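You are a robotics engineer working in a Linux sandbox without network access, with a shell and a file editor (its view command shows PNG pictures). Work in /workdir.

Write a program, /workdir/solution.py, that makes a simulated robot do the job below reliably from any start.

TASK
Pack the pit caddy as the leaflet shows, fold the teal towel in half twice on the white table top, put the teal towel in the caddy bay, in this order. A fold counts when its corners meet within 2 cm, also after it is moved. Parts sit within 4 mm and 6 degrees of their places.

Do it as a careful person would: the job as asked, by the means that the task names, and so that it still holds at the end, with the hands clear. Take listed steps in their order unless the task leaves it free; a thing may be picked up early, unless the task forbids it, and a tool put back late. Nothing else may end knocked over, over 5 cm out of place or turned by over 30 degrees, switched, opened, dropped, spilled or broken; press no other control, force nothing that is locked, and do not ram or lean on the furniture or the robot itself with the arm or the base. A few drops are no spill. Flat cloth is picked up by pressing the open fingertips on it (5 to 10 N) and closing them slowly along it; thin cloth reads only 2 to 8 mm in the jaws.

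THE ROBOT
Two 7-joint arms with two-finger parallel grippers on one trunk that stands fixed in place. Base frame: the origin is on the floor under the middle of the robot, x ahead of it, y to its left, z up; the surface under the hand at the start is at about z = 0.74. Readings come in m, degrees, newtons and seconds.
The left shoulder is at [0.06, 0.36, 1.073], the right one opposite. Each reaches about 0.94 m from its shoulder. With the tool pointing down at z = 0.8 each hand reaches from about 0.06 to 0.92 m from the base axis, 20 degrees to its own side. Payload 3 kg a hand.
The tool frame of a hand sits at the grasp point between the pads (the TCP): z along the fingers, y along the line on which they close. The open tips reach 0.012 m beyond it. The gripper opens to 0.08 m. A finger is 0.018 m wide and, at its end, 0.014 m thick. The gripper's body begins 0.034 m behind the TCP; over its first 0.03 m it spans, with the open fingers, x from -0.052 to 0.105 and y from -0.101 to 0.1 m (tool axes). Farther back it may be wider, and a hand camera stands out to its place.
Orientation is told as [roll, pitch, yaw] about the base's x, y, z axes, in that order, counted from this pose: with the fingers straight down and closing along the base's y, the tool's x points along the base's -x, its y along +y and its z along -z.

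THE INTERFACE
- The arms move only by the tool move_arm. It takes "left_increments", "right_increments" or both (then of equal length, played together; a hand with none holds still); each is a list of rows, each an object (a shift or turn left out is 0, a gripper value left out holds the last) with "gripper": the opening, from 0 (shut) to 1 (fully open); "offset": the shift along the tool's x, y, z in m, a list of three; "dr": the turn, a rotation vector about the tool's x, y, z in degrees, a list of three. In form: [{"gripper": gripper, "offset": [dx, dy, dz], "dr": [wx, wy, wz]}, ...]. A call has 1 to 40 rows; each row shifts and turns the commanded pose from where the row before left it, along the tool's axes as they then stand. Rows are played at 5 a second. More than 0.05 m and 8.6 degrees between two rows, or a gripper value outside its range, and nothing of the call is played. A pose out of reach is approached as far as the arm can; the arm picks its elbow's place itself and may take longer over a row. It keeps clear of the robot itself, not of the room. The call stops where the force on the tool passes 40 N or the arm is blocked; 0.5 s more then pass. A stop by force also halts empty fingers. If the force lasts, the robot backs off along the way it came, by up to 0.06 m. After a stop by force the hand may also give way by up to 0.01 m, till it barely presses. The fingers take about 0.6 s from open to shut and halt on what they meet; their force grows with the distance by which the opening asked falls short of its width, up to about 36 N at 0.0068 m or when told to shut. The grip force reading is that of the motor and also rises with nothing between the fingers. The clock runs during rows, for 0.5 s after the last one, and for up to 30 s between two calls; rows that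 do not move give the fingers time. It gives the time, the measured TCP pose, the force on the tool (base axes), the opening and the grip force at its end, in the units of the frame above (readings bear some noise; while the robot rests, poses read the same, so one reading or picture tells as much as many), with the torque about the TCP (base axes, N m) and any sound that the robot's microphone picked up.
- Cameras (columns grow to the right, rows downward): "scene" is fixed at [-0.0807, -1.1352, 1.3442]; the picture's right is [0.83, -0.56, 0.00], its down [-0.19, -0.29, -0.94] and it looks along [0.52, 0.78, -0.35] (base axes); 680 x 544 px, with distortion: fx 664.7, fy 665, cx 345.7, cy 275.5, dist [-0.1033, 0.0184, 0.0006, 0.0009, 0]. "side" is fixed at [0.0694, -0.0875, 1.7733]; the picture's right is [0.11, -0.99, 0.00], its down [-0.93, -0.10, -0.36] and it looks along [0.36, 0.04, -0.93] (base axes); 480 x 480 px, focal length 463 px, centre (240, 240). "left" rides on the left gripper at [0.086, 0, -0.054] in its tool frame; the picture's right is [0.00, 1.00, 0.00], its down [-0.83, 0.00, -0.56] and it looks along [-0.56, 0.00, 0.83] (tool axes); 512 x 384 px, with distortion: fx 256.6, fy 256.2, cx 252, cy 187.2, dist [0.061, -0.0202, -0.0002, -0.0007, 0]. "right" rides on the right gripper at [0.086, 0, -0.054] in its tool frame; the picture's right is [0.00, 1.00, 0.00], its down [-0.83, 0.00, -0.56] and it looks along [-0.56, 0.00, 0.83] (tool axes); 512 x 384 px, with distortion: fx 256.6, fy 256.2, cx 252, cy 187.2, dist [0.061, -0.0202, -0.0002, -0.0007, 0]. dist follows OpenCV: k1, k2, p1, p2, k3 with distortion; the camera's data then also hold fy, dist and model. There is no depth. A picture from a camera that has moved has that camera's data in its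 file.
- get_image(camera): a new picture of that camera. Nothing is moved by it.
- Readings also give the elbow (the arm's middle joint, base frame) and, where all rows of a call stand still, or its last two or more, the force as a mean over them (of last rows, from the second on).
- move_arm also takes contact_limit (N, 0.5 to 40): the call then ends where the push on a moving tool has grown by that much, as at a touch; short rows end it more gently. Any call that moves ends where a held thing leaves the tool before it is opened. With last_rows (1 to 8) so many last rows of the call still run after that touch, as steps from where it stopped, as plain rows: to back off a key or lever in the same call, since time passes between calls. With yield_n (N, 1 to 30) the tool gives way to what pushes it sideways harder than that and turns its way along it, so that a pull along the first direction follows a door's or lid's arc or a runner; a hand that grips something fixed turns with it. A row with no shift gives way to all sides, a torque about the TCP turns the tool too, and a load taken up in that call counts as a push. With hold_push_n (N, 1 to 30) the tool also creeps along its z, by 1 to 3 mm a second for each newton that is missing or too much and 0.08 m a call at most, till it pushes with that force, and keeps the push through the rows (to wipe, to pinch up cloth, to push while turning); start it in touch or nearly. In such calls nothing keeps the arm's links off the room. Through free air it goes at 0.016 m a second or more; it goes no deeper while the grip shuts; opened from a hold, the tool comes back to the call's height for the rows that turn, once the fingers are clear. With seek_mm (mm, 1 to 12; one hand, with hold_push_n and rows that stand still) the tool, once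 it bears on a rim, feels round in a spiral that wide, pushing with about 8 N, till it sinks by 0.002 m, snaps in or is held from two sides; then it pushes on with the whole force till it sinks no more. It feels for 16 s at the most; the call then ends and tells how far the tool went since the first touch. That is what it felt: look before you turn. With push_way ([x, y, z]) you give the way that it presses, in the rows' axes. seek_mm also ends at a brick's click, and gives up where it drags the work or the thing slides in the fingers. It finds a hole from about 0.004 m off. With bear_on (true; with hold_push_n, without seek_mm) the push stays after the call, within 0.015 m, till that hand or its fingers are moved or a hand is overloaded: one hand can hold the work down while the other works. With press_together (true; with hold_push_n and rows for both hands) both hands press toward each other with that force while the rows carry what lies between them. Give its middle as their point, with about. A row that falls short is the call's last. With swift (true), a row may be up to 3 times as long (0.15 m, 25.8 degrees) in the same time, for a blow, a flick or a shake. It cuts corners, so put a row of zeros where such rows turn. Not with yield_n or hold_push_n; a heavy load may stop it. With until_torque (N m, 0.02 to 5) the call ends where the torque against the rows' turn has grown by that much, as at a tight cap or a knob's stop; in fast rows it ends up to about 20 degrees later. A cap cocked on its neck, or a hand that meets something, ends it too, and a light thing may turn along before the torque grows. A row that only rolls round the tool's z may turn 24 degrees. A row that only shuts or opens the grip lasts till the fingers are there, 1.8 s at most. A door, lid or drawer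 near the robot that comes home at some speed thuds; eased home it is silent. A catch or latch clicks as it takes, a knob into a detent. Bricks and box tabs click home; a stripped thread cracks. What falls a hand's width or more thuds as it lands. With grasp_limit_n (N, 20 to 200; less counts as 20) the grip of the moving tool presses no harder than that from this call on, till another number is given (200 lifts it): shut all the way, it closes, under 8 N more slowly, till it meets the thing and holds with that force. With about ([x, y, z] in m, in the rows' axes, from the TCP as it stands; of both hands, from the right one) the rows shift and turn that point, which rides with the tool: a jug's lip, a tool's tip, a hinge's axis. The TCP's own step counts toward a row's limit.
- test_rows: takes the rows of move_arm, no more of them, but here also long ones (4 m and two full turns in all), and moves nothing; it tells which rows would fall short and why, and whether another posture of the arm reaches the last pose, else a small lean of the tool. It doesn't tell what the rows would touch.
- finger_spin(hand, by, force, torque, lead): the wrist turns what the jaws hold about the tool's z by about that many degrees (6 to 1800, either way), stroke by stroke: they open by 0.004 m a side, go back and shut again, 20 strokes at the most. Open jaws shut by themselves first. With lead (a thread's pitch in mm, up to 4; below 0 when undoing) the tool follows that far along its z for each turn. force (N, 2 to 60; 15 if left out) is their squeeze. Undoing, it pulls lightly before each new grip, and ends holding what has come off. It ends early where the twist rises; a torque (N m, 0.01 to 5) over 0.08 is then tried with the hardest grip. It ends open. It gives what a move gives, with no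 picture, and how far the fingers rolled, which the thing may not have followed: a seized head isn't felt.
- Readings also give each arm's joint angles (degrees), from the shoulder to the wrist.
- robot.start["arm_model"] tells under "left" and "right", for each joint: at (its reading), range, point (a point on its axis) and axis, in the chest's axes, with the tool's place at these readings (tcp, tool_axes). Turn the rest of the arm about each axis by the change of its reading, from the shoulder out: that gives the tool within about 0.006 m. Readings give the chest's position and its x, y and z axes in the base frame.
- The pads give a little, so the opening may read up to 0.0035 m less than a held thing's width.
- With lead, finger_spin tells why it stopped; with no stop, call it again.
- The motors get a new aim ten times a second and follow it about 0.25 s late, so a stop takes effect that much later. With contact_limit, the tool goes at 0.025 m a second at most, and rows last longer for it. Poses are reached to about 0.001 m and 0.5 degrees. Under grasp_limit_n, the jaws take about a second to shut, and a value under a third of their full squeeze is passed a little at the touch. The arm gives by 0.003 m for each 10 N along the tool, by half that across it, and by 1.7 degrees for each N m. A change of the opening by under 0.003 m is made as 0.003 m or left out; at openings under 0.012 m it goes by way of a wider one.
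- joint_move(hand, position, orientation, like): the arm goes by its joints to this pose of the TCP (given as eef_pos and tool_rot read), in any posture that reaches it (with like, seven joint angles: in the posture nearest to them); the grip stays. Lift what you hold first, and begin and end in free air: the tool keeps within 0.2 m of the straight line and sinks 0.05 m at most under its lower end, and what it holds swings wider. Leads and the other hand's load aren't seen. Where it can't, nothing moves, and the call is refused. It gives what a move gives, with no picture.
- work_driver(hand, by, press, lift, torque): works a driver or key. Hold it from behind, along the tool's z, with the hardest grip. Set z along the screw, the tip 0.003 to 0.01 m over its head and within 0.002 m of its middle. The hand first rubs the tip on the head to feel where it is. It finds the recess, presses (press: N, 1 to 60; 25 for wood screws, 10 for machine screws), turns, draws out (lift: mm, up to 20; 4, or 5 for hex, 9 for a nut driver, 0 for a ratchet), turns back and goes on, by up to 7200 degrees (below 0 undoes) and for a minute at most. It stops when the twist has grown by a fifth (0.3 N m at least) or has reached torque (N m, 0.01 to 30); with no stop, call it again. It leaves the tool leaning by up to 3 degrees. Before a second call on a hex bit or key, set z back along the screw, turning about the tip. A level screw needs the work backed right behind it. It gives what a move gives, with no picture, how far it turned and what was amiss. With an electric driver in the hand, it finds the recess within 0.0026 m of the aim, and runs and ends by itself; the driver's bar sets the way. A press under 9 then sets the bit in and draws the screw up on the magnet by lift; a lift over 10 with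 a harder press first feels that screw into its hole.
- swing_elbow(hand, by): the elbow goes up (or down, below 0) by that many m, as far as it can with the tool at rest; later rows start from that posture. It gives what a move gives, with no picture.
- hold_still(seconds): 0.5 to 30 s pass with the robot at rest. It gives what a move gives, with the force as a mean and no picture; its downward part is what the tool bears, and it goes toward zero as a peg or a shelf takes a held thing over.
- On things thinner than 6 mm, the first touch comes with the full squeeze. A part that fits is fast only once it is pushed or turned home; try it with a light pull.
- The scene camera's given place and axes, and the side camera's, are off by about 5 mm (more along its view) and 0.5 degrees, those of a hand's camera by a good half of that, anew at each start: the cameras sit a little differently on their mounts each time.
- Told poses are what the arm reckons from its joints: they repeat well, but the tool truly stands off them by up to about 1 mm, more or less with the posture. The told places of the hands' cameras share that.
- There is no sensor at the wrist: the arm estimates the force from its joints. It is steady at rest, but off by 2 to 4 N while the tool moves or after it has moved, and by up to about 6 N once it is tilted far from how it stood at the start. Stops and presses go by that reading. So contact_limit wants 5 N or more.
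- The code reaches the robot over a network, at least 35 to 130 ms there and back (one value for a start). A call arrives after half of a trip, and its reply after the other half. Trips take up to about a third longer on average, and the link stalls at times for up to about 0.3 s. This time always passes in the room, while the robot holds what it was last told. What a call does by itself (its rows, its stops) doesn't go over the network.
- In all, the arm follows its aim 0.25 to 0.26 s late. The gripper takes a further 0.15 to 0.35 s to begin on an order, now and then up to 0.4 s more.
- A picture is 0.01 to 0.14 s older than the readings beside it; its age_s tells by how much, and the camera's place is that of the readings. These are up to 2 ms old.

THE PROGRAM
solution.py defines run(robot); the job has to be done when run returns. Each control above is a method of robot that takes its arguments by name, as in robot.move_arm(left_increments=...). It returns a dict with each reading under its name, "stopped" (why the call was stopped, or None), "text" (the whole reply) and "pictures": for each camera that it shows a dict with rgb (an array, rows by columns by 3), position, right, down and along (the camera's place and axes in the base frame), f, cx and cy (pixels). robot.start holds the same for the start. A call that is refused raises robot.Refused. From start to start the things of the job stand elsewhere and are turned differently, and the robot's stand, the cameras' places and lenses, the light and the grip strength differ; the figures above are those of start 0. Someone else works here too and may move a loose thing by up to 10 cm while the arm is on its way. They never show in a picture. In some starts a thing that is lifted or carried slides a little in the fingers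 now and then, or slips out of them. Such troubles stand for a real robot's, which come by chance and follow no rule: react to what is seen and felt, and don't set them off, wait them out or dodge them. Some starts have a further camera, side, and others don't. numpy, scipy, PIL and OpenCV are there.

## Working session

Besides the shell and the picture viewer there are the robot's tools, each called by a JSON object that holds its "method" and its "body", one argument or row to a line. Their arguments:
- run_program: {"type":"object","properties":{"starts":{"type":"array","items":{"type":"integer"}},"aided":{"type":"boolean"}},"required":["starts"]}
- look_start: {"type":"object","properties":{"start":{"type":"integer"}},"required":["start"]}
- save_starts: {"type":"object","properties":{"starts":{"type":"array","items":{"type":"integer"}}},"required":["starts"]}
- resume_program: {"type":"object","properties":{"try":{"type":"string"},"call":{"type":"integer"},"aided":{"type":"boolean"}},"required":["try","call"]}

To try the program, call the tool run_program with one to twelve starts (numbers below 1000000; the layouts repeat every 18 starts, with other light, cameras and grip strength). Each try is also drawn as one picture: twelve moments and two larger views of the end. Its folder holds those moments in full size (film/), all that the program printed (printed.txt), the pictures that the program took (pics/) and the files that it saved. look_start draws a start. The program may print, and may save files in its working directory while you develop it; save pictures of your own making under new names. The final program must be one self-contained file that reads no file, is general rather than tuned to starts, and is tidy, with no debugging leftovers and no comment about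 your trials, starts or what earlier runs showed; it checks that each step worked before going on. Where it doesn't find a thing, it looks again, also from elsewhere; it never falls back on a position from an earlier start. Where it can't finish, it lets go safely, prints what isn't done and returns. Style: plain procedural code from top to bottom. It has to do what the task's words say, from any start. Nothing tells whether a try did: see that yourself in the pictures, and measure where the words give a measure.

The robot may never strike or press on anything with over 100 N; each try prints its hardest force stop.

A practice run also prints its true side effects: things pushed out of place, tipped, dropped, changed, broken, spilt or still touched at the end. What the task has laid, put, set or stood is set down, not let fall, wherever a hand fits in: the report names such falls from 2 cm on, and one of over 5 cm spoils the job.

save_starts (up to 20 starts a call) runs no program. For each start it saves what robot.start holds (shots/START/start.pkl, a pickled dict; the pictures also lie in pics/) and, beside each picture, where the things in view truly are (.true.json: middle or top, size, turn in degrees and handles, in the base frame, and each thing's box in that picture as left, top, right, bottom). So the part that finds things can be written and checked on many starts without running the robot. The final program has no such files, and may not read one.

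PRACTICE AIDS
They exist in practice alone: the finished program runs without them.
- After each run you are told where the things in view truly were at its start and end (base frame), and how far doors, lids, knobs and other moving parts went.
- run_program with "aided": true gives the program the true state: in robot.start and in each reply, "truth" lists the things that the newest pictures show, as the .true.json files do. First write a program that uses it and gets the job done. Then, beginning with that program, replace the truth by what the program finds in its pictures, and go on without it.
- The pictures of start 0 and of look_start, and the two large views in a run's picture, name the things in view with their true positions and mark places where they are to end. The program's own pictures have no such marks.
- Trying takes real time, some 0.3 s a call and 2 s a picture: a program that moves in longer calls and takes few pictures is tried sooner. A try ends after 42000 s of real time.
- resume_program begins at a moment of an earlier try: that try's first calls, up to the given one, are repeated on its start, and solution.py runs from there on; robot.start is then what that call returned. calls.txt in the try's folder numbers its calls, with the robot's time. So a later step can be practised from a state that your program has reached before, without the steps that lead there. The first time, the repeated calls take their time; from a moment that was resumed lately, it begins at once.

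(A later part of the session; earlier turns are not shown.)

```bash
cd /workdir; cat src/a_base.py src/d_world.py src/y_run.py; cat w/e3.py; cat w/dev.py
```

```text
"""Pack the pit caddy, fold the teal towel twice and lay it in the caddy's bay.

Lengths are in metres and angles in degrees, in the robot's base frame. A pose is
[x, y, z, roll, pitch, yaw]. Heights of things are counted from the table top.
"""
from collections import Counter
from contextlib import suppress
from itertools import permutations, product

import cv2
import numpy as np
from scipy import ndimage
from scipy.spatial import cKDTree
from scipy.spatial.transform import Rotation

HANDS = ("left", "right")
UP = np.array([0.0, 0.0, 1.0])
TOOL_DOWN = np.diag([-1.0, 1.0, -1.0])

state = {}


class Unfinished(Exception):
    """Tells which step of the job could not be done."""


# ---------------------------------------------------------------- geometry

def unit(v):
    v = np.asarray(v, float)
    return v / np.maximum(np.linalg.norm(v, axis=-1, keepdims=True), 1e-9)


def wrap(angle, period=360.0):
    return (angle + period / 2) % period - period / 2


def heading(v):
    v = np.asarray(v, float)
    return np.degrees(np.arctan2(v[..., 1], v[..., 0]))


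def direction(angle):
    return np.stack([np.cos(np.radians(angle)), np.sin(np.radians(angle))], -1)


def length(v):
    return np.linalg.norm(v, axis=-1)


def dot(a, b):
    return np.sum(a * b, axis=-1)


def turn(yaw, pitch=0.0, roll=0.0):
    return Rotation.from_euler("xyz", [roll, pitch, yaw], degrees=True).as_matrix()


def tool_axes(pose):
    angles = np.asarray(pose, float)[..., 3:]
    turns = Rotation.from_euler("xyz", angles.reshape(-1, 3), degrees=True).as_matrix()
    return turns.reshape(angles.shape[:-1] + (3, 3)) @ TOOL_DOWN


def pose_from(position, axes):
    return np.r_[position, Rotation.from_matrix(axes @ TOOL_DOWN).as_euler("xyz", degrees=True)]


def segment(a, b, count):
    return np.linspace(np.asarray(a, float), np.asarray(b, float), count)


def arc(radius, height, first=0.0, last=360.0, count=40):
    angles = np.radians(np.linspace(first, last, count, endpoint=last - first < 360))
    return np.c_[radius * np.cos(angles), radius * np.sin(angles), np.full(count, height)]


def lattice(*ranges):
    """All combinations of the given values, one to a row."""
    return np.stack(np.meshgrid(*ranges, indexing="ij"), -1).reshape(-1, len(ranges))


# ---------------------------------------------------------------- the things and their shapes

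BOTTLE_COLOURS = ("purple", "green", "yellow", "red")
CADDY_HALF = np.array([0.1478, 0.1277])
CADDY_CORNER, RIM_HEIGHT, FOOT_HEIGHT, FOOT_INSET = 0.012, 0.0355, 0.0015, 0.002
CADDY_WALL, CADDY_FLOOR, CADDY_DIVIDER = 0.037, 0.004, 0.042
POST, POST_TOP = np.array([0.094, 0.088]), 0.118
SOCKETS, SOCKET_TOP = (np.array([0.094, -0.016]), np.array([0.094, -0.058])), 0.036
RINGS = {"yellow": np.array([0.120, 0.028]), "red": np.array([0.068, 0.028]),
         "purple": np.array([0.120, -0.102]), "green": np.array([0.068, -0.102])}
RING_TOP, RING_RADII = 0.028, (0.0144, 0.0180)
BAY, BAY_HALF = np.array([-0.052, 0.0]), np.array([0.092, 0.124])
WHEEL_RADIUS, WHEEL_HEIGHT = 0.029, 0.025
DISH_RADIUS = 0.022
PACK_SIZE, PACK_ROUNDING = np.array([0.025, 0.047, 0.096]), 0.0004
LABEL = np.array([[-0.0202, 0.036], [0.0202, 0.036], [0.0202, 0.0865], [-0.0202, 0.0865]])
BAND, CAP = (0.030, 0.050), (0.058, 0.074)
HEIGHTS = {"wheel": WHEEL_HEIGHT, "pack": 0.096, "bottle": 0.088}
LEAFLET_HALF, LEAFLET_SLOPE = 0.21, np.array([0.150, 0.263])


def placed(frame, points):
    """Points of a thing that stands on the table at frame (x, y, yaw), in the base frame."""
    return np.asarray(points, float) @ turn(frame[2]).T + [frame[0], frame[1], state["table"]]


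def in_caddy(spot, height=0.0):
    return placed(state["caddy"], [spot[0], spot[1], height])


def caddy_spots(points):
    """Where these points lie over the caddy's floor."""
    return (np.asarray(points)[..., :2] - state["caddy"][:2]) @ turn(state["caddy"][2])[:2, :2]


def span(low, high, gap):
    return np.linspace(low, high, int(np.ceil((high - low) / gap)) + 1)


def drum(radius, bottom, top):
    return np.vstack([arc(radius, z, count=max(4, int(radius / 0.0009))) for z in span(bottom, top, 0.007)])


def block(low, high, gap=0.007):
    return lattice(*[span(a, b, gap) for a, b in zip(low, high)])


def part_cloud(part):
    if part["kind"] == "wheel":
        points = np.vstack([drum(WHEEL_RADIUS, 0, WHEEL_HEIGHT), arc(0.015, WHEEL_HEIGHT, count=10)])
    elif part["kind"] == "pack":
        points = block(PACK_SIZE * [-0.5, -0.5, 0], PACK_SIZE * [0.5, 0.5, 1], 0.0085)
    else:
        points = np.vstack([drum(0.014, 0, 0.054), drum(0.009, 0.058, 0.074), drum(0.003, 0.081, 0.088)])
    return part["foot"] + points @ part["axes"].T


def caddy_cloud():
    u, v = CADDY_HALF
    pieces = [block([x - 0.002, -v, 0.016], [x + 0.002, v, CADDY_WALL]) for x in (0.002 - u, CADDY_DIVIDER, u - 0.002)]
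    pieces += [block([-u, y - 0.002, 0.016], [u, y + 0.002, CADDY_WALL]) for y in (0.002 - v, v - 0.002)]
    pieces += [drum(0.018, 0.02, RING_TOP) + np.r_[spot, 0] for spot in RINGS.values()]
    pieces += [block([-0.027, -0.016, SOCKET_TOP], [0.027, 0.016, SOCKET_TOP]) + np.r_[spot, 0] for spot in SOCKETS]
    pieces.append(drum(0.002, 0.01, POST_TOP) + np.r_[POST, 0])
    return placed(state["caddy"], np.vstack(pieces))


def leaflet_cloud():
    sheet = lattice(span(0, 1, 0.03), span(-LEAFLET_HALF, LEAFLET_HALF, 0.012))
    face = np.c_[sheet[:, 0] * LEAFLET_SLOPE[0], sheet[:, 1], sheet[:, 0] * LEAFLET_SLOPE[1]]
    stand = block([0.02, -LEAFLET_HALF, 0], [0.19, LEAFLET_HALF, 0.26], 0.02)
    stand = stand[stand[:, 2] * LEAFLET_SLOPE[0] < stand[:, 0] * LEAFLET_SLOPE[1]]
    return placed(state["leaflet"], np.vstack([face, stand]))


def make_seats():
    """The places in the caddy, in the leaflet's order."""
    seats = [("wheel", "dark", POST, CADDY_FLOOR + level * WHEEL_HEIGHT, POST_TOP) for level in range(4)]
    seats += [("pack", "blue", spot, CADDY_FLOOR, SOCKET_TOP) for spot in SOCKETS]
    seats += [("bottle", colour, RINGS[colour], CADDY_FLOOR, RING_TOP) for colour in BOTTLE_COLOURS]
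    return [dict(zip(("kind", "colour", "spot", "rest", "rim"), seat), filled=False) for seat in seats]


def seated(seat, frame=None):
    """The part as it sits in this seat, with the caddy at frame or where it was last seen."""
    frame = state["caddy"] if frame is None else frame
    return {"kind": seat["kind"], "colour": seat["colour"], "foot": placed(frame, [*seat["spot"], seat["rest"]]),
            "axes": turn(frame[2] + 90)}


def packed_clouds(frame=None):
    return [part_cloud(seated(seat, frame)) for seat in state["seats"] if seat["filled"]]


def obstacles(without=()):
    """Points on everything that stands on the table, except the given parts."""
    loose = [part_cloud(part) for part in state["parts"] if not any(part is other for other in without)]
    return np.vstack([caddy_cloud(), leaflet_cloud(), *state["heaps"].values(), *packed_clouds(), *loose])


def run(robot):
    state.update(aim={}, pose={}, width={}, mount={}, table=0.74, seats=make_seats(), parts=[], heaps={},
                 folds=0, way=None, released=[], spacing=0.0, rounds=0, dice=np.random.default_rng(0))
    note(robot.start)
    try:
        first_looks(robot)
        pack_caddy(robot)
        pack_towel(robot)
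    except Unfinished as trouble:
        print("Not done:", trouble)
    park(robot)

# ---- batch: randomised variants, never accept, near pictures
ROUNDS = 24
VARIANTS = [dict(LOOP_OPENING=.045, LOOP_OUT=.004, LOOP_PITCH=-15, LOOP_TURN=5, LOOP_LIFT=.085, RIDGE_TIPS=.05, RIDGE_PITCH=-33, RIDGE_SLOPE=17),
            dict(LOOP_OPENING=.07, LOOP_OUT=.003, LOOP_PITCH=-15, LOOP_TURN=10, LOOP_LIFT=.085, RIDGE_TIPS=.047, RIDGE_PITCH=-35, RIDGE_SLOPE=17),
            dict(LOOP_OPENING=.045, LOOP_OUT=.004, LOOP_PITCH=-15, LOOP_TURN=18, LOOP_LIFT=.095, RIDGE_TIPS=.042, RIDGE_PITCH=-40, RIDGE_SLOPE=22)]
def tgap(robot, tag):
    c = truth_corners(); w = state["way"]
    if c is None or w is None: log("GAP", tag, "none"); return 1.0
    d = c - c.mean(0); g = length(c[:, None] - c).max()
    log("GAP", tag, round(g * 1000), np.round(np.c_[d[:, :2] @ w, d[:, :2] @ left_of(w), c[:, 2] - .74] * 1000).ravel()); return g
_fa = fold_across
def fold_across(robot, *a):
    k = int(_D["rng"].integers(len(VARIANTS))); globals().update(VARIANTS[k]); log("VARIANT", k)
    r = _fa(robot, *a); globals().update(VARIANTS[0]); return r
_tr = take_ridge
def take_ridge(robot, first, *a):
    r = _tr(robot, first, *a); look(robot, OTHER[first]); c = truth_corners()
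    log("RIDGE", first, r, state["width"], None if c is None else c.ravel(), state["pose"]); return r
def near_pics(robot, c):
    mid = state["towel"]; corner = c[:, :2].mean(0); inward = unit(mid - corner); cloud = obstacles()
    for at in (corner + .02 * inward, corner - .05 * state["way"]):
        for h in (.06, .085, .11, .14, .18):
            pose = np.r_[at, state["table"] + h, 0, 25, 0]; pose[:2] -= (tool_axes(pose) @ [.086, 0, -.054])[:2]
            if free_hands([pose, raised(pose, .04)], cloud, .08, .02): break
        if effort({"left": pose[None]}) < 1.1 and in_reach(robot, {"left": [pose]}):
            go(robot, "left", at_height(state["aim"]["left"], .2), at_height(pose, .2), pose); look(robot, "left")
    go(robot, "left", at_height(state["aim"]["left"], .2))
_sp = see_packet
def see_packet(robot):
    o = _sp(robot); _D["g"] = tgap(robot, "bay" if o is not None and (np.abs(caddy_spots(o) - BAY) < BAY_HALF + 0.002).all() else "table")
    if _D["g"] < .06: near_pics(robot, truth_corners())
    return o
_lo2 = loop_of
def loop_of(o, way, along, across, ragged):
    r = _lo2(o, way, along, across, ragged)
    if along > .3: return r
    if _D["g"] > .04: return None
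    corners, stray = rectangle_of(o); sides = np.roll(corners, -1, axis=0) - corners
    if stray > .02 or abs(area_of(o) - .028) > .005: return None
    lead = (-left_of(unit(sides)) @ way).argmax(); outward = unit(-left_of(sides[lead] - sides[lead - 2]))
    return corners.mean(axis=0) + outward * ((corners[lead] + sides[lead] / 2 - corners.mean(axis=0)) @ outward), outward
_st = stow_towel
def stow_towel(robot):
    try: r = _st(robot)
    except Unfinished: r = None
    log("STOWED", r, _D["g"]); return bool(r) and state["rounds"] > MOST_ROUNDS - 5
_ft = pack_towel
def pack_towel(robot):
    state["rounds"] = MOST_ROUNDS - ROUNDS; log("PACKED"); _D["rng"] = np.random.default_rng(_D["n"] + int(state["reply"]["t"] * 10))
    _ft(robot); log("DONE")


# ---------------- DEV instrumentation (not part of the final program)
import pickle as _pk, time as _tm, traceback as _tb, sys as _sys
np.set_printoptions(suppress=True, precision=4, linewidth=250)
_D = {"n": 0, "depth": 0, "looks": 0}
def _fmt(x):
    if isinstance(x, dict):
        if "foot" in x: return "<%s %s %s z%s y%.0f%s>" % (x["colour"], x["kind"], (x["foot"]*1000).round(1), np.degrees(x["axes"][:2,2]).round(1), heading(x["axes"][:,0]), " s%.2f" % x["score"] if "score" in x else "")
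        if "raw" in x: return "view%s" % x.get("id", "")
        if "spot" in x: return "seat(%s %s %.3f)" % (x["colour"], x["kind"], x["rest"])
        return "{" + ",".join("%s:%s" % (k, _fmt(v)) for k, v in x.items()) + "}"
    if isinstance(x, np.ndarray): return str(x.round(4)) if x.size < 13 else "arr%s" % (x.shape,)
    if isinstance(x, (list, tuple)): return "[" + ", ".join(map(_fmt, x[:12])) + "]"
    if isinstance(x, (float, np.floating)): return "%.4g" % x
    if hasattr(x, "move_arm"): return ""
    return str(x)
def log(*a):
    with open("log.txt", "a") as f: f.write("%4d %6.1f %s%s\n" % (_D["n"], state.get("reply", {}).get("t", 0), " " * _D["depth"], " ".join(map(_fmt, a))))
def _wrap(name, args=True, pre=False, extra=None):
    f = globals().get(name)
    if f is None: return
    def g(*a, **k):
        if pre: log(">", name, *(a if args else ()))
        _D["depth"] += 1; t = _tm.process_time()
        try: r = f(*a, **k)
        finally: _D["depth"] -= 1
        log(name, *(a if args and not pre else ()), "->", r, *(extra() if extra else ()), "cpu%.1f" % (_tm.process_time() - t) if _tm.process_time() - t > 1 else "")
        return r
    globals()[name] = g
_look = look
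def look(robot, hand):
    v = _look(robot, hand); _D["looks"] += 1; v["id"] = "%d%s" % (_D["n"], hand[0])
    p = _D["pic"]
    with open("looks%s.pkl" % (_D["looks"] // 100 or ""), "ab") as f:
        _pk.dump(dict(n=_D["n"], hand=hand, by=_sys._getframe(1).f_code.co_name, pic={k: x for k, x in p.items() if k != "rgb"}, png=cv2.imencode(".png", p["rgb"])[1], pose=v["pose"], width=state["width"][hand], mount=state["mount"].get(hand), truth=_D.get("truth"),
                      state={k: x for k, x in state.items() if k not in ("views", "reply", "heaps")}), f)
    return v
class _Robot:
    def __init__(s, r): s.r = r; s.start = r.start; s.Refused = r.Refused
    def __getattr__(s, name):
        f = getattr(s.r, name)
        def g(**k):
            _D["n"] += 1
            try: r = f(**k)
            except s.Refused as e: log("REFUSED", name, str(e)[:200]); raise
            if "truth" in r: _D["truth"] = r["truth"]
            if name == "get_image": _D["pic"] = r["pictures"][k["camera"]]
            elif name in ("swing_elbow", "joint_move"): log("SWING" if name[0] == "s" else "UNWIND", _sys._getframe(1).f_code.co_name, k["hand"], state["reply"][k["hand"] + "_elbow"], r[k["hand"] + "_elbow"], np.round(state["reply"][k["hand"] + "_joint angles"]), np.round(r[k["hand"] + "_joint angles"]))
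            elif name == "test_rows":
                if "fall short" in r["text"]: log("short:", r["text"][:130].replace("\n", " "))
            else:
                snd = [l for l in r["text"].splitlines() if "sound" in l.lower() or "heard" in l.lower()]
                extra = [l for l in r["text"].splitlines() if "out of reach" in l or (l.split(":")[0] not in r and not l.startswith(("chest", "left_", "right_", "t:")))]
                if "blocked" in str(r.get("stopped")): log("BLOCK", r["left_elbow"], r["right_elbow"], np.round(r["left_joint angles"]), np.round(r["right_joint angles"]))
                if extra and not r.get("stopped"): log("TEXT", " | ".join(extra)[:400])
                if r.get("stopped") or snd or "contact_limit" in k or "hold_push_n" in k:
                    log("STOP" if r.get("stopped") else "move", str(r.get("stopped")).replace("the force on the tool changed by as much as was asked","touch")[:330], snd, *[(h[0], np.array(r[h + "_eef_pos"]), np.array(r[h + "_force"]), r[h + "_gripper_width"], *((np.array(r[h + "_torque"]), np.array(r[h + "_tool_rot"])) if "hold_push_n" in k else ())) for h in HANDS if h + "_increments" in k])
            return r
        return g
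for _n in ("find_caddy", "find_leaflet", "find_mount", "nothing_moved", "in_reach"): _wrap(_n, args=False)
for _n in ("refit_caddy",): _wrap(_n)
for _n in ("check_grip", "set_jaws"): _wrap(_n)
_wrap("plan_transfer", args=False)
for _n in ("fill_seat", "pick_up", "insert", "shift", "set_down"): _wrap(_n, pre=True)
_wrap("survey", extra=lambda: (len(state["views"]), state["parts"]))
_pl = part_likeness
def part_likeness(views, part, *a, **k):
    r = _pl(views, part, *a, **k)
    if _sys._getframe(1).f_code.co_name in ("pick_up", "fill_seat") or (_sys._getframe(1).f_code.co_name == "nothing_moved" and r < 0.5): log("likeness", views, part, r)
    return r
_run = run
def run(robot):
    try: _run(_Robot(robot))
    except Exception: log(_tb.format_exc()); print(_tb.format_exc()[-600:])
    log("END", [s["filled"] for s in state["seats"]]); _pk.dump({k: x for k, x in state.items() if k not in ("views", "reply")}, open("state.pkl", "wb"))
    print("calls", _D["n"], "looks", _D["looks"], "filled", sum(s["filled"] for s in state["seats"]))
for _n in ("plan_lift", "clean_edge"): _wrap(_n, args=False)
_wrap("reach_lay", args=False, extra=lambda: (state["way"], state["aim"]["left"].round(2), state["aim"]["right"].round(2)))
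_wrap("nip", extra=lambda: (state["width"],))
for _n in ("pull_taut", "edge_near"): _wrap(_n)
for _n in ("fold_along", "fold_across", "take_ridge", "draw_packet", "give_up"): _wrap(_n, pre=True)
_wrap("lift_towel", args=False, pre=True); _wrap("lay_flat", pre=True)
_lo = loop_of
def loop_of(o, *a):
    r = _lo(o, *a); c, st = rectangle_of(o); log("RECT", (length(np.roll(c, -1, 0) - c) * 1000).round(), round(st * 1000, 1), "->", r); return r

_wrap("take_corner", args=False)
def plane_img(v, lo, hi, res=.001):
    P = np.stack(np.broadcast_arrays(np.arange(hi[0], lo[0], -res)[:, None], np.arange(hi[1], lo[1], -res)[None], .742), -1)
    uv = project(v, P).astype(np.float32)
    return np.uint8(255 * np.clip(cv2.remap(v["rgb"], uv[..., 0], uv[..., 1], cv2.INTER_CUBIC)[:, :, ::-1] * .7, 0, 1) ** .7).copy()
def save_img(tag, im):
    _D["snaps"] = _D.get("snaps", 0) + 1; cv2.imwrite("s%02d_%s.png" % (_D["snaps"], tag), im)
def truth_corners():
    t = [t for t in (_D.get("truth") or []) if "towel" in t["name"]]
    return np.array(t[0]["own_corners"]) if t else None
def draw_outline(views, o, tag="see"):
    mid = (o.min(0) + o.max(0)) / 2; lo, hi, res = mid - .26, mid + .26, .0012
    im = plane_img(min(views, key=lambda v: length(v["at"][:2] - mid)), lo, hi, res)
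    px = lambda p: (int((hi[1] - p[1]) / res), int((hi[0] - p[0]) / res))
    for p in o[::2]: cv2.circle(im, px(p), 0, (0, 255, 255), -1)
    for c in corners_of(o, views)[:7]:
        cv2.line(im, px(c["tip"]), px(c["tip"] + .03 * c["inward"]), (0, 0, 255), 1); cv2.putText(im, "%.2f%s" % (c["score"], "f" * int(c["flat"])), px(c["tip"] - .02 * c["inward"] + [0, .015]), 0, .45, (0, 0, 200), 1)
    tc = truth_corners()
    if tc is not None:
        for k, p in enumerate(tc): cv2.circle(im, px(p), 3, (255, 0, 255), 1); cv2.putText(im, str(k), px(p + [0, -.005, 0]), 0, .4, (255, 0, 255), 1)
        log("TRUE", tc.ravel(), np.array([length(tc[i] - tc[j]) for i, j in ((0, 1), (1, 2), (2, 3), (3, 0), (0, 2), (1, 3))]).round(3))
    cv2.putText(im, "n%d mid %.2f %.2f area %.4f" % (_D["n"], *mid, area_of(o)), (4, im.shape[0] - 6), 0, .45, (255, 0, 0), 1)
    save_img(tag, im)
_to = towel_outline
def towel_outline(views, *a, **k):
    o = _to(views, *a, **k)
    if o is not None and _sys._getframe(1).f_code.co_name in ("see_towel", "see_packet"): draw_outline(views, o)
    return o

_pl2 = plan_lift
def plan_lift(robot, o, cs):
    picks, poses = _pl2(robot, o, cs)
    name = "s%02d_see.png" % _D["snaps"]; im = cv2.imread(name); hi = centre_of(o) + .26
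    px = lambda p: (int((hi[1] - p[1]) / .0012), int((hi[0] - p[0]) / .0012))
    for p in poses.values():
        for s in (-1, 1): cv2.circle(im, px(p[:2] + s * .032 * direction(p[5] + 90)), 5, (255, 255, 255), 2)
    cv2.imwrite(name, im); return picks, poses

def scene_snap(robot, tag):
    im = robot.get_image(camera="scene")["pictures"]["scene"]["rgb"][:, :, ::-1]
    cv2.imwrite("h%02d_%s.jpg" % (_D.get("snaps", 0), tag), im)
_ho = hang_out
def hang_out(robot, hands):
    r = _ho(robot, hands); log("HANG", r, state["width"])
    if _D.get("shake_snaps"): scene_snap(robot, "b")
    return r
_wrap("fold_down", args=False, pre=True); _wrap("corner_near")
```

```bash
cd /workdir; cat src/f_survey.py; cat w/ed.py; cat build.sh; ls -d runs/096* tries/096* 2>/dev/null | head -3; ls
```

```text
# ---------------------------------------------------------------- looking round

OTHER = {"left": "right", "right": "left"}
SAFE_HEIGHT = 0.30
ROOM = np.array([0.46, 0.30])  # The hands stay this near to the caddy ahead and to the left, where walls stand.


def rest_pose(hand):
    """Where a hand waits, out of the other one's way."""
    y = max(0.42, state["caddy"][1] + 0.05) if hand == "left" else -0.52
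    return np.array([0.44, y, state["table"] + 0.34, 0, 20, 0])


def hop(robot, goals, **options):
    """Moves hands to their poses, straight up first where they are low."""
    ways = {}
    for hand, goal in goals.items():
        here = state["aim"][hand]
        ways[hand] = [np.r_[here[:2], max(here[2], min(goal[2], state["table"] + SAFE_HEIGHT)), here[3:]], goal]
    return move(robot, ways, **options)


def park(robot):
    """Takes both hands to where they wait, one at a time if the arms are in each other's way."""
    if hop(robot, {hand: rest_pose(hand) for hand in HANDS}, opening=0.08):
        for hand in HANDS * 2:
            go(robot, hand, state["aim"][hand] + [0, 0.08 * SIDE[hand], 0, 0, 0, 0], rest_pose(hand), step=0.02)


def unwind(robot):
    """Turns back a shoulder or a wrist that has wound itself up toward its stop."""
    for hand in HANDS:
        joints, pose = state["reply"][hand + "_joint angles"], rest_pose(hand).tolist()
        if abs(joints[2]) > 90 or abs(joints[4]) > 110:
            park(robot)
            with suppress(robot.Refused):
                note(robot.joint_move(hand=hand, position=pose[:3], orientation=pose[3:], like=[0, 0, 0, 130, 0, 80, 0]),
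                     exact=[hand])


def first_looks(robot):
    """Calibrates the hands' cameras and finds the caddy and the leaflet."""
    views = []
    for left_y, right_y in ((0.33, -0.20), (0.55, -0.05), (0.10, -0.45)):
        hop(robot, {hand: [0.52, y, state["table"] + 0.38, 0, 25, 0] for hand, y in zip(HANDS, (left_y, right_y))},
            opening=0.08)
        for hand in HANDS:
            if hand not in state["mount"]:
                view = make_view(robot.get_image(camera=hand)["pictures"][hand])
                mount, share = find_mount(view, state["pose"][hand])
                if share > 0.6:
                    state["mount"][hand] = mount
            views.append(look(robot, hand))
        state["caddy"] = find_caddy(views[-2:])
        if state["caddy"] is not None and len(state["mount"]) == 2:
            break
    if state["caddy"] is None:
        raise Unfinished("the caddy was not found")
    x, y = state["caddy"][:2]
    state["walls"] = np.array([x, y]) + ROOM
    views = []
    for aside in (-0.05, 0.08, -0.2):
        hop(robot, {"left": [x + 0.08, y + aside, state["table"] + 0.33, 0, -25, 0], "right": rest_pose("right")})
        views.append(look(robot, "left"))
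        state["leaflet"] = find_leaflet(views)
        if state["leaflet"] is not None:
            return
    raise Unfinished("the leaflet was not found")


def follow_caddy(view, search=True):
    """Measures the caddy anew in this view; False if it can't be made out."""
    frame, share = refit_caddy([view], state["caddy"])
    if share < 0.55:
        frame = find_caddy([view]) if search else None
    if frame is not None:
        state["caddy"] = frame
    return frame is not None


def viewpoints():
    """Hands and poses from which to look over the table, the most telling first."""
    x, y = state["caddy"][:2]
    spots = [("left", 0.04, -0.22, 0, 30, 0), ("right", 0.06, -0.56, 15, 20, 0), ("left", 0.19, -0.12, 0, 22, 0),
             ("left", 0.10, -0.34, 0, 22, -25), ("left", 0.10, 0.08, 0, 25, 0), ("right", 0.16, -0.42, 0, 20, 25)]
    return [(hand, np.array([x + ahead, y + aside, state["table"] + 0.33, *angles]))
            for hand, ahead, aside, *angles in spots]


def look_from(robot, hand, pose):
    hop(robot, {hand: pose, OTHER[hand]: rest_pose(OTHER[hand])}, opening=0.08)
    return look(robot, hand)


def table_cells(gap):
    """Points on the table round the caddy and on the floor of its bay."""
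    x, y = state["caddy"][:2]
    cells = block([x - 0.24, y - 0.64, state["table"]], [x + 0.48, y + 0.34, state["table"]], gap)
    spots = caddy_spots(cells)
    in_bay = (np.abs(spots - BAY) < BAY_HALF - 0.01).all(axis=1)
    cells[in_bay, 2] += CADDY_FLOOR
    ahead, aside = ((cells[:, :2] - state["leaflet"][:2]) @ turn(state["leaflet"][2])[:2, :2]).T
    on_leaflet = (ahead > -0.005) & (np.abs(aside) < LEAFLET_HALF)
    return cells[(in_bay | (np.abs(spots) > CADDY_HALF + 0.01).any(axis=1)) & ~on_leaflet]


def survey(robot):
    """Finds the caddy, the parts that are still loose and the heaps of cloth."""
    wanted = Counter((seat["kind"], seat["colour"]) for seat in state["seats"] if not seat["filled"])
    views, found = [], {key: [] for key in wanted}

    def in_doubt(key):
        return sum(part["score"] > 0.55 for part in found[key]) < wanted[key]

    for hand, pose in viewpoints():
        view = look_from(robot, hand, pose)
        if not views:
            follow_caddy(view)
        views.append(covered(view, packed_clouds()))
        cells = table_cells(0.004)
        for key, some in product(wanted, (views, views[-1:])[:len(views)]):
            if in_doubt(key):
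                found[key] = max(found[key], find_parts(some, *key, wanted[key], cells),
                                 key=lambda parts: sum(part["score"] for part in parts))
        if not any(map(in_doubt, wanted)):
            break
    state["parts"] = [part for parts in found.values() for part in parts]
    state["heaps"]["towel"] = heap_cloud(views, "teal", table_cells(0.012), 0.075)
    state["views"] = views
def sub(path, old, new):
    path='/workdir/'+path
    s=open(path).read(); assert s.count(old)==1,(path,old[:60],s.count(old)); open(path,'w').write(s.replace(old,new))
def setfn(path, name, new):
    """replace top-level function `name` by text new"""
    import re
    path='/workdir/'+path
    s=open(path).read(); m=re.search(r'^def %s\(.*?(?=\n\n\n|\Z)'%name,s,re.S|re.M); assert m,name
    open(path,'w').write(s[:m.start()]+new.strip('\n')+s[m.end():]+('' if s[m.end():] else '\n'))
#!/bin/bash
# ./build.sh [extra files...]  -> solution.py
cd /workdir && python3 w/lint.py && cat src/*.py "$@" > solution.py && python3 -c "import solution" && wc -l solution.py
runs/096_start38
runs/096_start39
runs/096_start40
build.sh
ckpt
pics
runs
shots
solution.py
src
start0
w
```

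```bash
cd /workdir; cat src/g_pack.py
```

```text
# ---------------------------------------------------------------- packing the caddy

# Where a part is held, counted from its foot: standing, and when it has fallen over.
GRIP_HEIGHTS = {"wheel": (0.021, 0.0125), "pack": (0.082, 0.072), "bottle": (0.0705, 0.044)}
# The hand's pitch for packing. A wheel is held aslant, so that the post passes beside the hand.
PACKING_PITCHES = {"wheel": (38,), "pack": (0, 20), "bottle": (0, 20)}
SHIFTING_PITCHES, RIGHTING_PITCHES = (0, -20, 20), (42, 55, -20, -33)
GRIP_FORCE, GRIP_ROOM, RELEASE_ROOM = 25, 0.018, 0.006


def grip_at(pose, part):
    """The part as seen from the tool frame at this pose, with its width between the fingers."""
    axes = tool_axes(pose).T @ part["axes"]
    width = {"wheel": 2 * WHEEL_RADIUS, "pack": PACK_SIZE[np.abs(axes[1]).argmax()],
             "bottle": 0.0176 if stands(part) else 0.028}[part["kind"]]
    return {"width": width, **part, "foot": (part["foot"] - pose[:3]) @ tool_axes(pose), "axes": axes}


def span_of(grip):
    """How wide the part is between the open fingers, which is more than its width if it lies askew."""
    points = part_cloud(grip)
    between = (np.abs(points[:, 0]) < 0.012) & (np.abs(points[:, 2]) < 0.011)
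    return max(grip["width"], 2 * np.abs(points[between, 1]).max(initial=0) - 0.001)


def in_hand(hand, grip):
    pose = state["pose"][hand]
    return {**grip, "foot": pose[:3] + tool_axes(pose) @ grip["foot"], "axes": tool_axes(pose) @ grip["axes"]}


def holding_pose(hand, grip, goal):
    """The pose at which the held part is at the goal."""
    axes = goal["axes"] @ grip["axes"].T
    pose = pose_from(goal["foot"] - axes @ grip["foot"], axes)
    pose[5] = wrist_yaw(hand, pose, pose[5])[0]
    return pose


def rating(hand, pose, opening, room, cloud):
    """How good a pose is for the hand, if it comes down on it with room to spare; None if it won't do."""
    load = effort({hand: np.array([pose, raised(pose, 0.12)])})
    if load >= 1:
        return None
    gap = room * 0.7
    for by in (0, 0.02, 0.05):
        gap = min(gap, clearance(raised(pose, by), opening + room, cloud) + by / 50)
        if gap < room / 5:
            return None
    return gap - 0.006 * load - 2e-5 * abs(pose[5]) - 1e-4 * abs(pose[4])


def near_to(part, cloud):
    return cloud[np.linalg.norm(cloud - part["foot"], axis=1) < 0.33]


def grasps_for(hand, part, pitches, cloud):
    """Poses in which a hand can take the part, the best first."""
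    axis = part["axes"][:, 2]
    place = part["foot"] + axis * GRIP_HEIGHTS[part["kind"]][not stands(part)]
    place[2] = max(place[2], state["table"] + 0.018)
    first = heading(part["axes"][:, 0] if stands(part) else axis)
    any_yaw = pitches == SHIFTING_PITCHES or (stands(part) and part["kind"] != "pack")
    cloud, rated = near_to(part, cloud), []
    for yaw, pitch in lattice(first + np.arange(0, 360, 10 if any_yaw else 180), pitches):
        pose = np.r_[place, 0, pitch, wrist_yaw(hand, place, yaw)[0]]
        grip = grip_at(pose, part)
        opening = span_of(grip)
        value = rating(hand, pose, opening, GRIP_ROOM, cloud) if opening + GRIP_ROOM < 0.08 else None
        if value is not None:
            rated.append((value - opening + grip["width"], pose))
    return [pose for _, pose in sorted(rated, key=lambda pair: -pair[0])]


def puts_for(hand, grip, goals, cloud):
    """The goals to which the hand can bring the held part, each with the hand's pose there, the best first."""
    rated = []
    for goal in goals:
        pose = holding_pose(hand, grip, goal)
        if abs(pose[3]) < 5 and abs(pose[4]) < 72:
            value = rating(hand, pose, grip["width"], RELEASE_ROOM, near_to(goal, cloud))
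            if value is not None:
                rated.append((value - goal["cost"], goal, pose))
    return [(goal, pose) for _, goal, pose in sorted(rated, key=lambda entry: -entry[0])]


def carry_height(start, end, cloud):
    """A height at which the hand and its part pass over everything between two poses."""
    lowest = POST_TOP + 0.015 + max(start[2], end[2] if abs(start[4] - end[4]) > 5 else 0) - state["table"]
    for height in np.arange(lowest, SAFE_HEIGHT, 0.03):
        if all(clearance(at_height(pose, height), 0.08, cloud) > 0.015 for pose in segment(start, end, 12)):
            return height
    return SAFE_HEIGHT


def plan_transfer(robot, hand, part, goals, pitches):
    """How a hand can bring the part to one of the goals: its grasp, that goal and the height between; or None."""
    cloud = obstacles([part])
    grasps, tests = grasps_for(hand, part, pitches, cloud), 0
    while grasps and goals and tests < 16:
        grasp = grasps[0]
        grasps = [other for other in grasps if np.abs(other - grasp).max() > 12]
        tests += 1
        if not in_reach(robot, {hand: [at_height(grasp, 0.2), grasp]}):
            continue
        for goal, put in puts_for(hand, grip_at(grasp, part), goals, cloud)[:7:2]:
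            height = carry_height(grasp, put, cloud)
            above = at_height(grasp, height)
            tests += 1
            if in_reach(robot, {hand: [above, grasp, above, at_height(put, height), put]}):
                return grasp, goal, height
    return None


def nothing_moved(view):
    """Whether the loose parts that show in this view are still where they were found."""
    for part in state["parts"]:
        distance = np.linalg.norm(middle_of(part) - view["at"])
        nearer = [part_cloud(other) for other in state["parts"]
                  if np.linalg.norm(middle_of(other) - view["at"]) < distance - 1e-6]
        if distance < 0.35 and part_likeness([covered(view, nearer + packed_clouds())], part,
                                             in_view=0.12, unseen=1.0) < 0.25:
            return False
    return True


def holds(hand, grip):
    return abs(state["width"][hand] + 0.001 - grip["width"]) < 0.004


def let_go(robot, hand, height):
    """Opens the fingers a little and draws the hand straight up to this height."""
    set_jaws(robot, hand, state["width"][hand] + RELEASE_ROOM + 0.001)
    go(robot, hand, raised(state["aim"][hand], 0.025), step=0.01)
    go(robot, hand, at_height(state["aim"][hand], height))


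def pick_up(robot, hand, part, grasp, height):
    """Takes the part and lifts it; returns how it sits in the hand, or None."""
    grip = grip_at(grasp, part)
    if hop(robot, {hand: at_height(grasp, max(height, 0.2))}, opening=span_of(grip) + GRIP_ROOM):
        return None
    for over in (max(0.04, state["table"] + 0.095 - grasp[2]), 0.0):
        view = look(robot, hand)
        part, share = refit([view], part)
        if share < 0.3 or part_likeness([view], part) < 0.35 or (over and not nothing_moved(view)):
            return None
        grasp = holding_pose(hand, grip, part)
        trust_readings(hand)
        pace = {"step": 0.02} if over else {"step": 0.003, "contact_limit": 8}
        if go(robot, hand, raised(grasp, over), **pace):
            return None
    width = set_jaws(robot, hand, 0, grasp_limit_n=GRIP_FORCE) + 0.001
    if not grip["width"] - 0.004 < width < span_of(grip) + 0.004:
        let_go(robot, hand, height)
        return None
    grip = grip_at(state["pose"][hand], {**part, "width": width})
    grip["foot"][1] = 0.0
    seen, share = refit([look(robot, hand)], in_hand(hand, grip), (0.002, 0.0002, 0, 0, 0, 0), turn(grasp[5]))
    if share > 0.5:
        grip = grip_at(state["pose"][hand], seen)
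    if go(robot, hand, raised(grasp, 0.03), step=0.015) is None:
        go(robot, hand, at_height(grasp, height))
    return grip


def check_grip(view, hand, grip):
    """How the part sits in the hand now that it may have slid; None if it is gone."""
    if not holds(hand, grip):
        return None
    frame = turn(state["pose"][hand][5])
    seen, share = refit([view], in_hand(hand, grip), (0.0003, 0, 0.004, 0, 0, 0), frame, (12, 6, 3, 2))
    turned, better = refit([view], seen, (0.004, 0, 0.004, 0, 8, 0), frame, (16, 10, 6, 3, 2))
    if better > max(share + 0.15, 0.5):
        seen, share = turned, better
    return grip_at(state["pose"][hand], seen) if share > 0.4 else grip


def carry(robot, hand, grip, goal, height):
    """Brings the held part over the goal; False if it is lost or the arm doesn't get there."""
    for _ in range(3):
        if not holds(hand, grip):
            return False
        if go(robot, hand, at_height(state["aim"][hand], height),
              at_height(holding_pose(hand, grip, goal), height)) is None:
            return True
    return False


def set_down(robot, hand, grip, goal, height):
    """Carries the held part to a free place on the table, or as far as the arm gets, and leaves it there."""
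    arrived = carry(robot, hand, grip, goal, height)
    grip = check_grip(look(robot, hand), hand, grip)
    if grip is not None:
        put = holding_pose(hand, grip, goal)
        if arrived:
            go(robot, hand, raised(put, 0.02), step=0.02)
        go(robot, hand, at_height(state["aim"][hand], put[2] - state["table"] - 0.004), contact_limit=6)
        let_go(robot, hand, height)


def seat_goal(seat, spin, lift):
    """The part in its seat, turned about its axis and released a little over its rest."""
    part = seated(seat)
    return {**part, "foot": part["foot"] + UP * lift, "axes": turn(spin) @ part["axes"],
            "spin": spin, "lift": lift, "cost": 0.3 * lift}


def insert(robot, grip, seat, goal, height):
    """Lowers the left hand's part into its seat. Returns whether it went in, and the grip if it is still held."""
    clear = seat["rim"] - seat["rest"] - goal["lift"]
    for nudge in ((0, 0), (0, 0), (1, 0), (-1, 0), (0, 1), (0, -1)):
        if not carry(robot, "left", grip, goal, height):
            break
        for close in (False, True):
            view = look(robot, "left")
            grip = check_grip(view, "left", grip)
            if grip is None:
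                return False, None
            if not follow_caddy(covered(view, [part_cloud(in_hand("left", grip))]), search=not close) and not close:
                return False, grip
            goal = seat_goal(seat, goal["spin"], goal["lift"])
            put = holding_pose("left", grip, goal) + np.r_[0.0015 * np.array(nudge), 0, 0, 0, 0]
            trust_readings("left")
            if np.linalg.norm(put[:2] - state["aim"]["left"][:2]) > 0.004:
                go(robot, "left", np.r_[put[:2], state["aim"]["left"][2], put[3:]])
            go(robot, "left", raised(put, clear + (0.004 if close else 0.012)), step=0.02)
        for push in (6, 10):
            go(robot, "left", raised(put, 0 if goal["lift"] else -0.002), contact_limit=push)
            if state["pose"]["left"][2] < put[2] + 0.003 and holds("left", grip):
                return True, grip
    return False, grip if holds("left", grip) else None


def free_places(part, count=6):
    """Points on the bare table, near the caddy and far from other things, where there is room for the part."""
    cells = table_cells(0.03)
    cells = cells[cells[:, 2] == state["table"]]
    round_about = cells[:, None] + np.vstack([arc(0.07, 0, count=8), np.zeros(3)])
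    white = np.nan_to_num([sample(layer(view, "white"), project(view, round_about)) for view in state["views"]])
    cells = cells[white.max(axis=0).min(axis=1) > 0.5]
    room = cKDTree(obstacles([part])[:, :2]).query(cells[:, :2])[0]
    merit = np.minimum(room, 0.13) - 0.15 * np.linalg.norm(cells - in_caddy([0.03, -0.25]), axis=1)
    merit[room < (0.045 if stands(part) else 0.065)] = -np.inf
    places = []
    while len(places) < count and np.isfinite(merit).any():
        places.append(cells[merit.argmax()])
        merit[np.linalg.norm(cells - places[-1], axis=1) < 0.05] = -np.inf
    return places


def transfer(robot, part, goals, pitches):
    """Has one of the hands bring the part to one of the goals on the table; False if neither can."""
    for hand in HANDS:
        if goals and grasps_for(hand, part, pitches, obstacles([part])):
            hop(robot, {OTHER[hand]: rest_pose(OTHER[hand])})
            plan = plan_transfer(robot, hand, part, goals, pitches)
            if plan:
                grip = pick_up(robot, hand, part, plan[0], plan[2])
                if grip is not None:
                    set_down(robot, hand, grip, *plan[1:])
                return True
    return False


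def shift(robot, part, least):
    """Stands the part where it can be taken for packing, or lays it where it can be stood up.

    A standing part goes at least so far. A wheel is laid flat by setting it on its rim, nearly level.
    """
    kind, cloud, places = part["kind"], obstacles([part]), free_places(part)

    def goals_for(axes, height):
        return [{**resting_at(part, place, turn(yaw) @ axes, height), "cost": 0.0005 * rank}
                for rank, place in enumerate(places) for yaw in range(0, 360, 30)]

    standing = goals_for(np.eye(3), HEIGHTS[kind] / 2)
    if kind == "pack":
        standing = [goal for goal in standing if grasps_for("left", goal, PACKING_PITCHES[kind], cloud)]
    else:
        standing = [goal for first in range(0, len(standing), 12) for goal in standing[first:first + 12]
                    * bool(grasps_for("left", standing[first], PACKING_PITCHES[kind], cloud))]
    if stands(part):
        return transfer(robot, part, [goal for goal in standing if length(goal["foot"] - part["foot"]) >= least],
                        SHIFTING_PITCHES)
    if kind == "wheel":
        standing = goals_for(turn(0, 25), 0.024) + goals_for(turn(0, 155), 0.024)
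    if transfer(robot, part, standing, RIGHTING_PITCHES):
        return True
    level = CADDY_FLOOR * (np.abs(caddy_spots(middle_of(part))) < CADDY_HALF).all()
    lying = [goal for goal in goals_for(part["axes"], middle_of(part)[2] - state["table"] - level)
             if any(puts_for("left", grip_at(grasp, goal), standing[:24], cloud)
                    for grasp in grasps_for("left", goal, RIGHTING_PITCHES, cloud))]
    return transfer(robot, part, lying, SHIFTING_PITCHES)


def make_room(robot, parts):
    """Shifts one of these parts, which can't be packed from where they are, or else a part next to one."""
    def distance(other):
        return min(length(other["foot"] - part["foot"]) for part in parts)

    for part in sorted(state["parts"], key=distance):
        least = 0.06 if distance(part) else 0.02 * (part["kind"] != "pack")
        if distance(part) < 0.17 and shift(robot, part, least):
            return


def fill_seat(robot, seat):
    """One attempt at bringing a fitting part into the seat."""
    unwind(robot)
    survey(robot)
    hop(robot, {"right": rest_pose("right")})
    kind = seat["kind"]
    fitting = [part for part in state["parts"] if (part["kind"], part["colour"]) == (kind, seat["colour"])]
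    goals = [seat_goal(seat, spin, lift) for spin in range(0, 360, 180 if kind == "pack" else 10)
             for lift in ((0.0, 0.004, 0.008, 0.012, 0.015) if kind == "wheel" else (0.0,))]
    for part in sorted(filter(stands, fitting), key=lambda part: np.linalg.norm(part["foot"][:2] - state["caddy"][:2])):
        plan = plan_transfer(robot, "left", part, goals, PACKING_PITCHES[kind])
        if plan:
            break
    else:
        if fitting:
            make_room(robot, fitting)
        return
    grasp, goal, height = plan
    grip = pick_up(robot, "left", part, grasp, height)
    if grip is None:
        return
    went_in, grip = insert(robot, grip, seat, goal, height)
    if went_in:
        let_go(robot, "left", 0.18)
        view = look(robot, "left")
        follow_caddy(covered(view, [part_cloud(seated(seat))]), search=False)
        seen, _ = refit([view], seated(seat), (0.002, 0.002, 0.002, 0, 0, 2))
        seat["filled"] = part_likeness([view], seen, above=0.01 if kind == "wheel" else 0.05) > 0.4
    elif grip is not None:
        set_down(robot, "left", grip, part, height)


def pack_caddy(robot):
    for seat in state["seats"]:
        for _ in range(10):
            fill_seat(robot, seat)
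            if seat["filled"]:
                break
        else:
            raise Unfinished(f"a {seat['colour']} {seat['kind']} could not be packed")
    state["parts"] = []
```

```bash
cd /workdir/w; ls -t | head -20; cat d5.py | head -70
```

```text
d10.py
a.png
d9.py
p3.py
d8.py
mp.py
d7.py
d6.py
ds_all.pkl
d4.py
d3.py
d5.py
lg.py
d2.py
d1.py
d0.py
ds
ds.py
b.png
seq.py
from d0 import *
items=[]
def im(x,picks=()):
    b=x['bright'].astype(np.float32); b=np.where(np.isfinite(b[0]),b[0],b[1]); mid=(x['outline'].min(0)+x['outline'].max(0))/2; n=250; res=.002
    M=np.array([[-res/.001,0,(mid[1]+.25-x['lo'][1])/.001],[0,-res/.001,(mid[0]+.25-x['lo'][0])/.001]])
    g=cv2.warpAffine(np.nan_to_num(cv2.blur(b,(2,2)),nan=1),M,(n,n),flags=cv2.WARP_INVERSE_MAP|cv2.INTER_LINEAR,borderValue=1); g=cv2.cvtColor(np.uint8(255*np.clip(g*1.5,0,1)),cv2.COLOR_GRAY2BGR)
    px=lambda p:(int((mid[1]+.25-p[1])/res),int((mid[0]+.25-p[0])/res))
    for k,p in enumerate(x['true']): cv2.putText(g,str(k),px(p),0,.45,(255,0,255),1); cv2.circle(g,px(p),2,(255,0,255),-1)
    for p in picks: cv2.line(g,px(p[:2]+.036*S.direction(p[5]+90)),px(p[:2]-.036*S.direction(p[5]+90)),(0,0,255),1)
    return g
for x in D:
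    if x['run'][:3]==sys.argv[1] and x['act']=='long' and x['next'] and x['sp'] and S.area_of(x['next']['outline'])<.07:
        items+=[('%s n%d %d %s'%(x['run'][-2:],x['n'],x['sp']*100,(x['w']*1000).round()),im(x,x['picks'])),('',im(x['next']))]
print(len(items)//2); sheet(items[:40],8,scale=.95)
```

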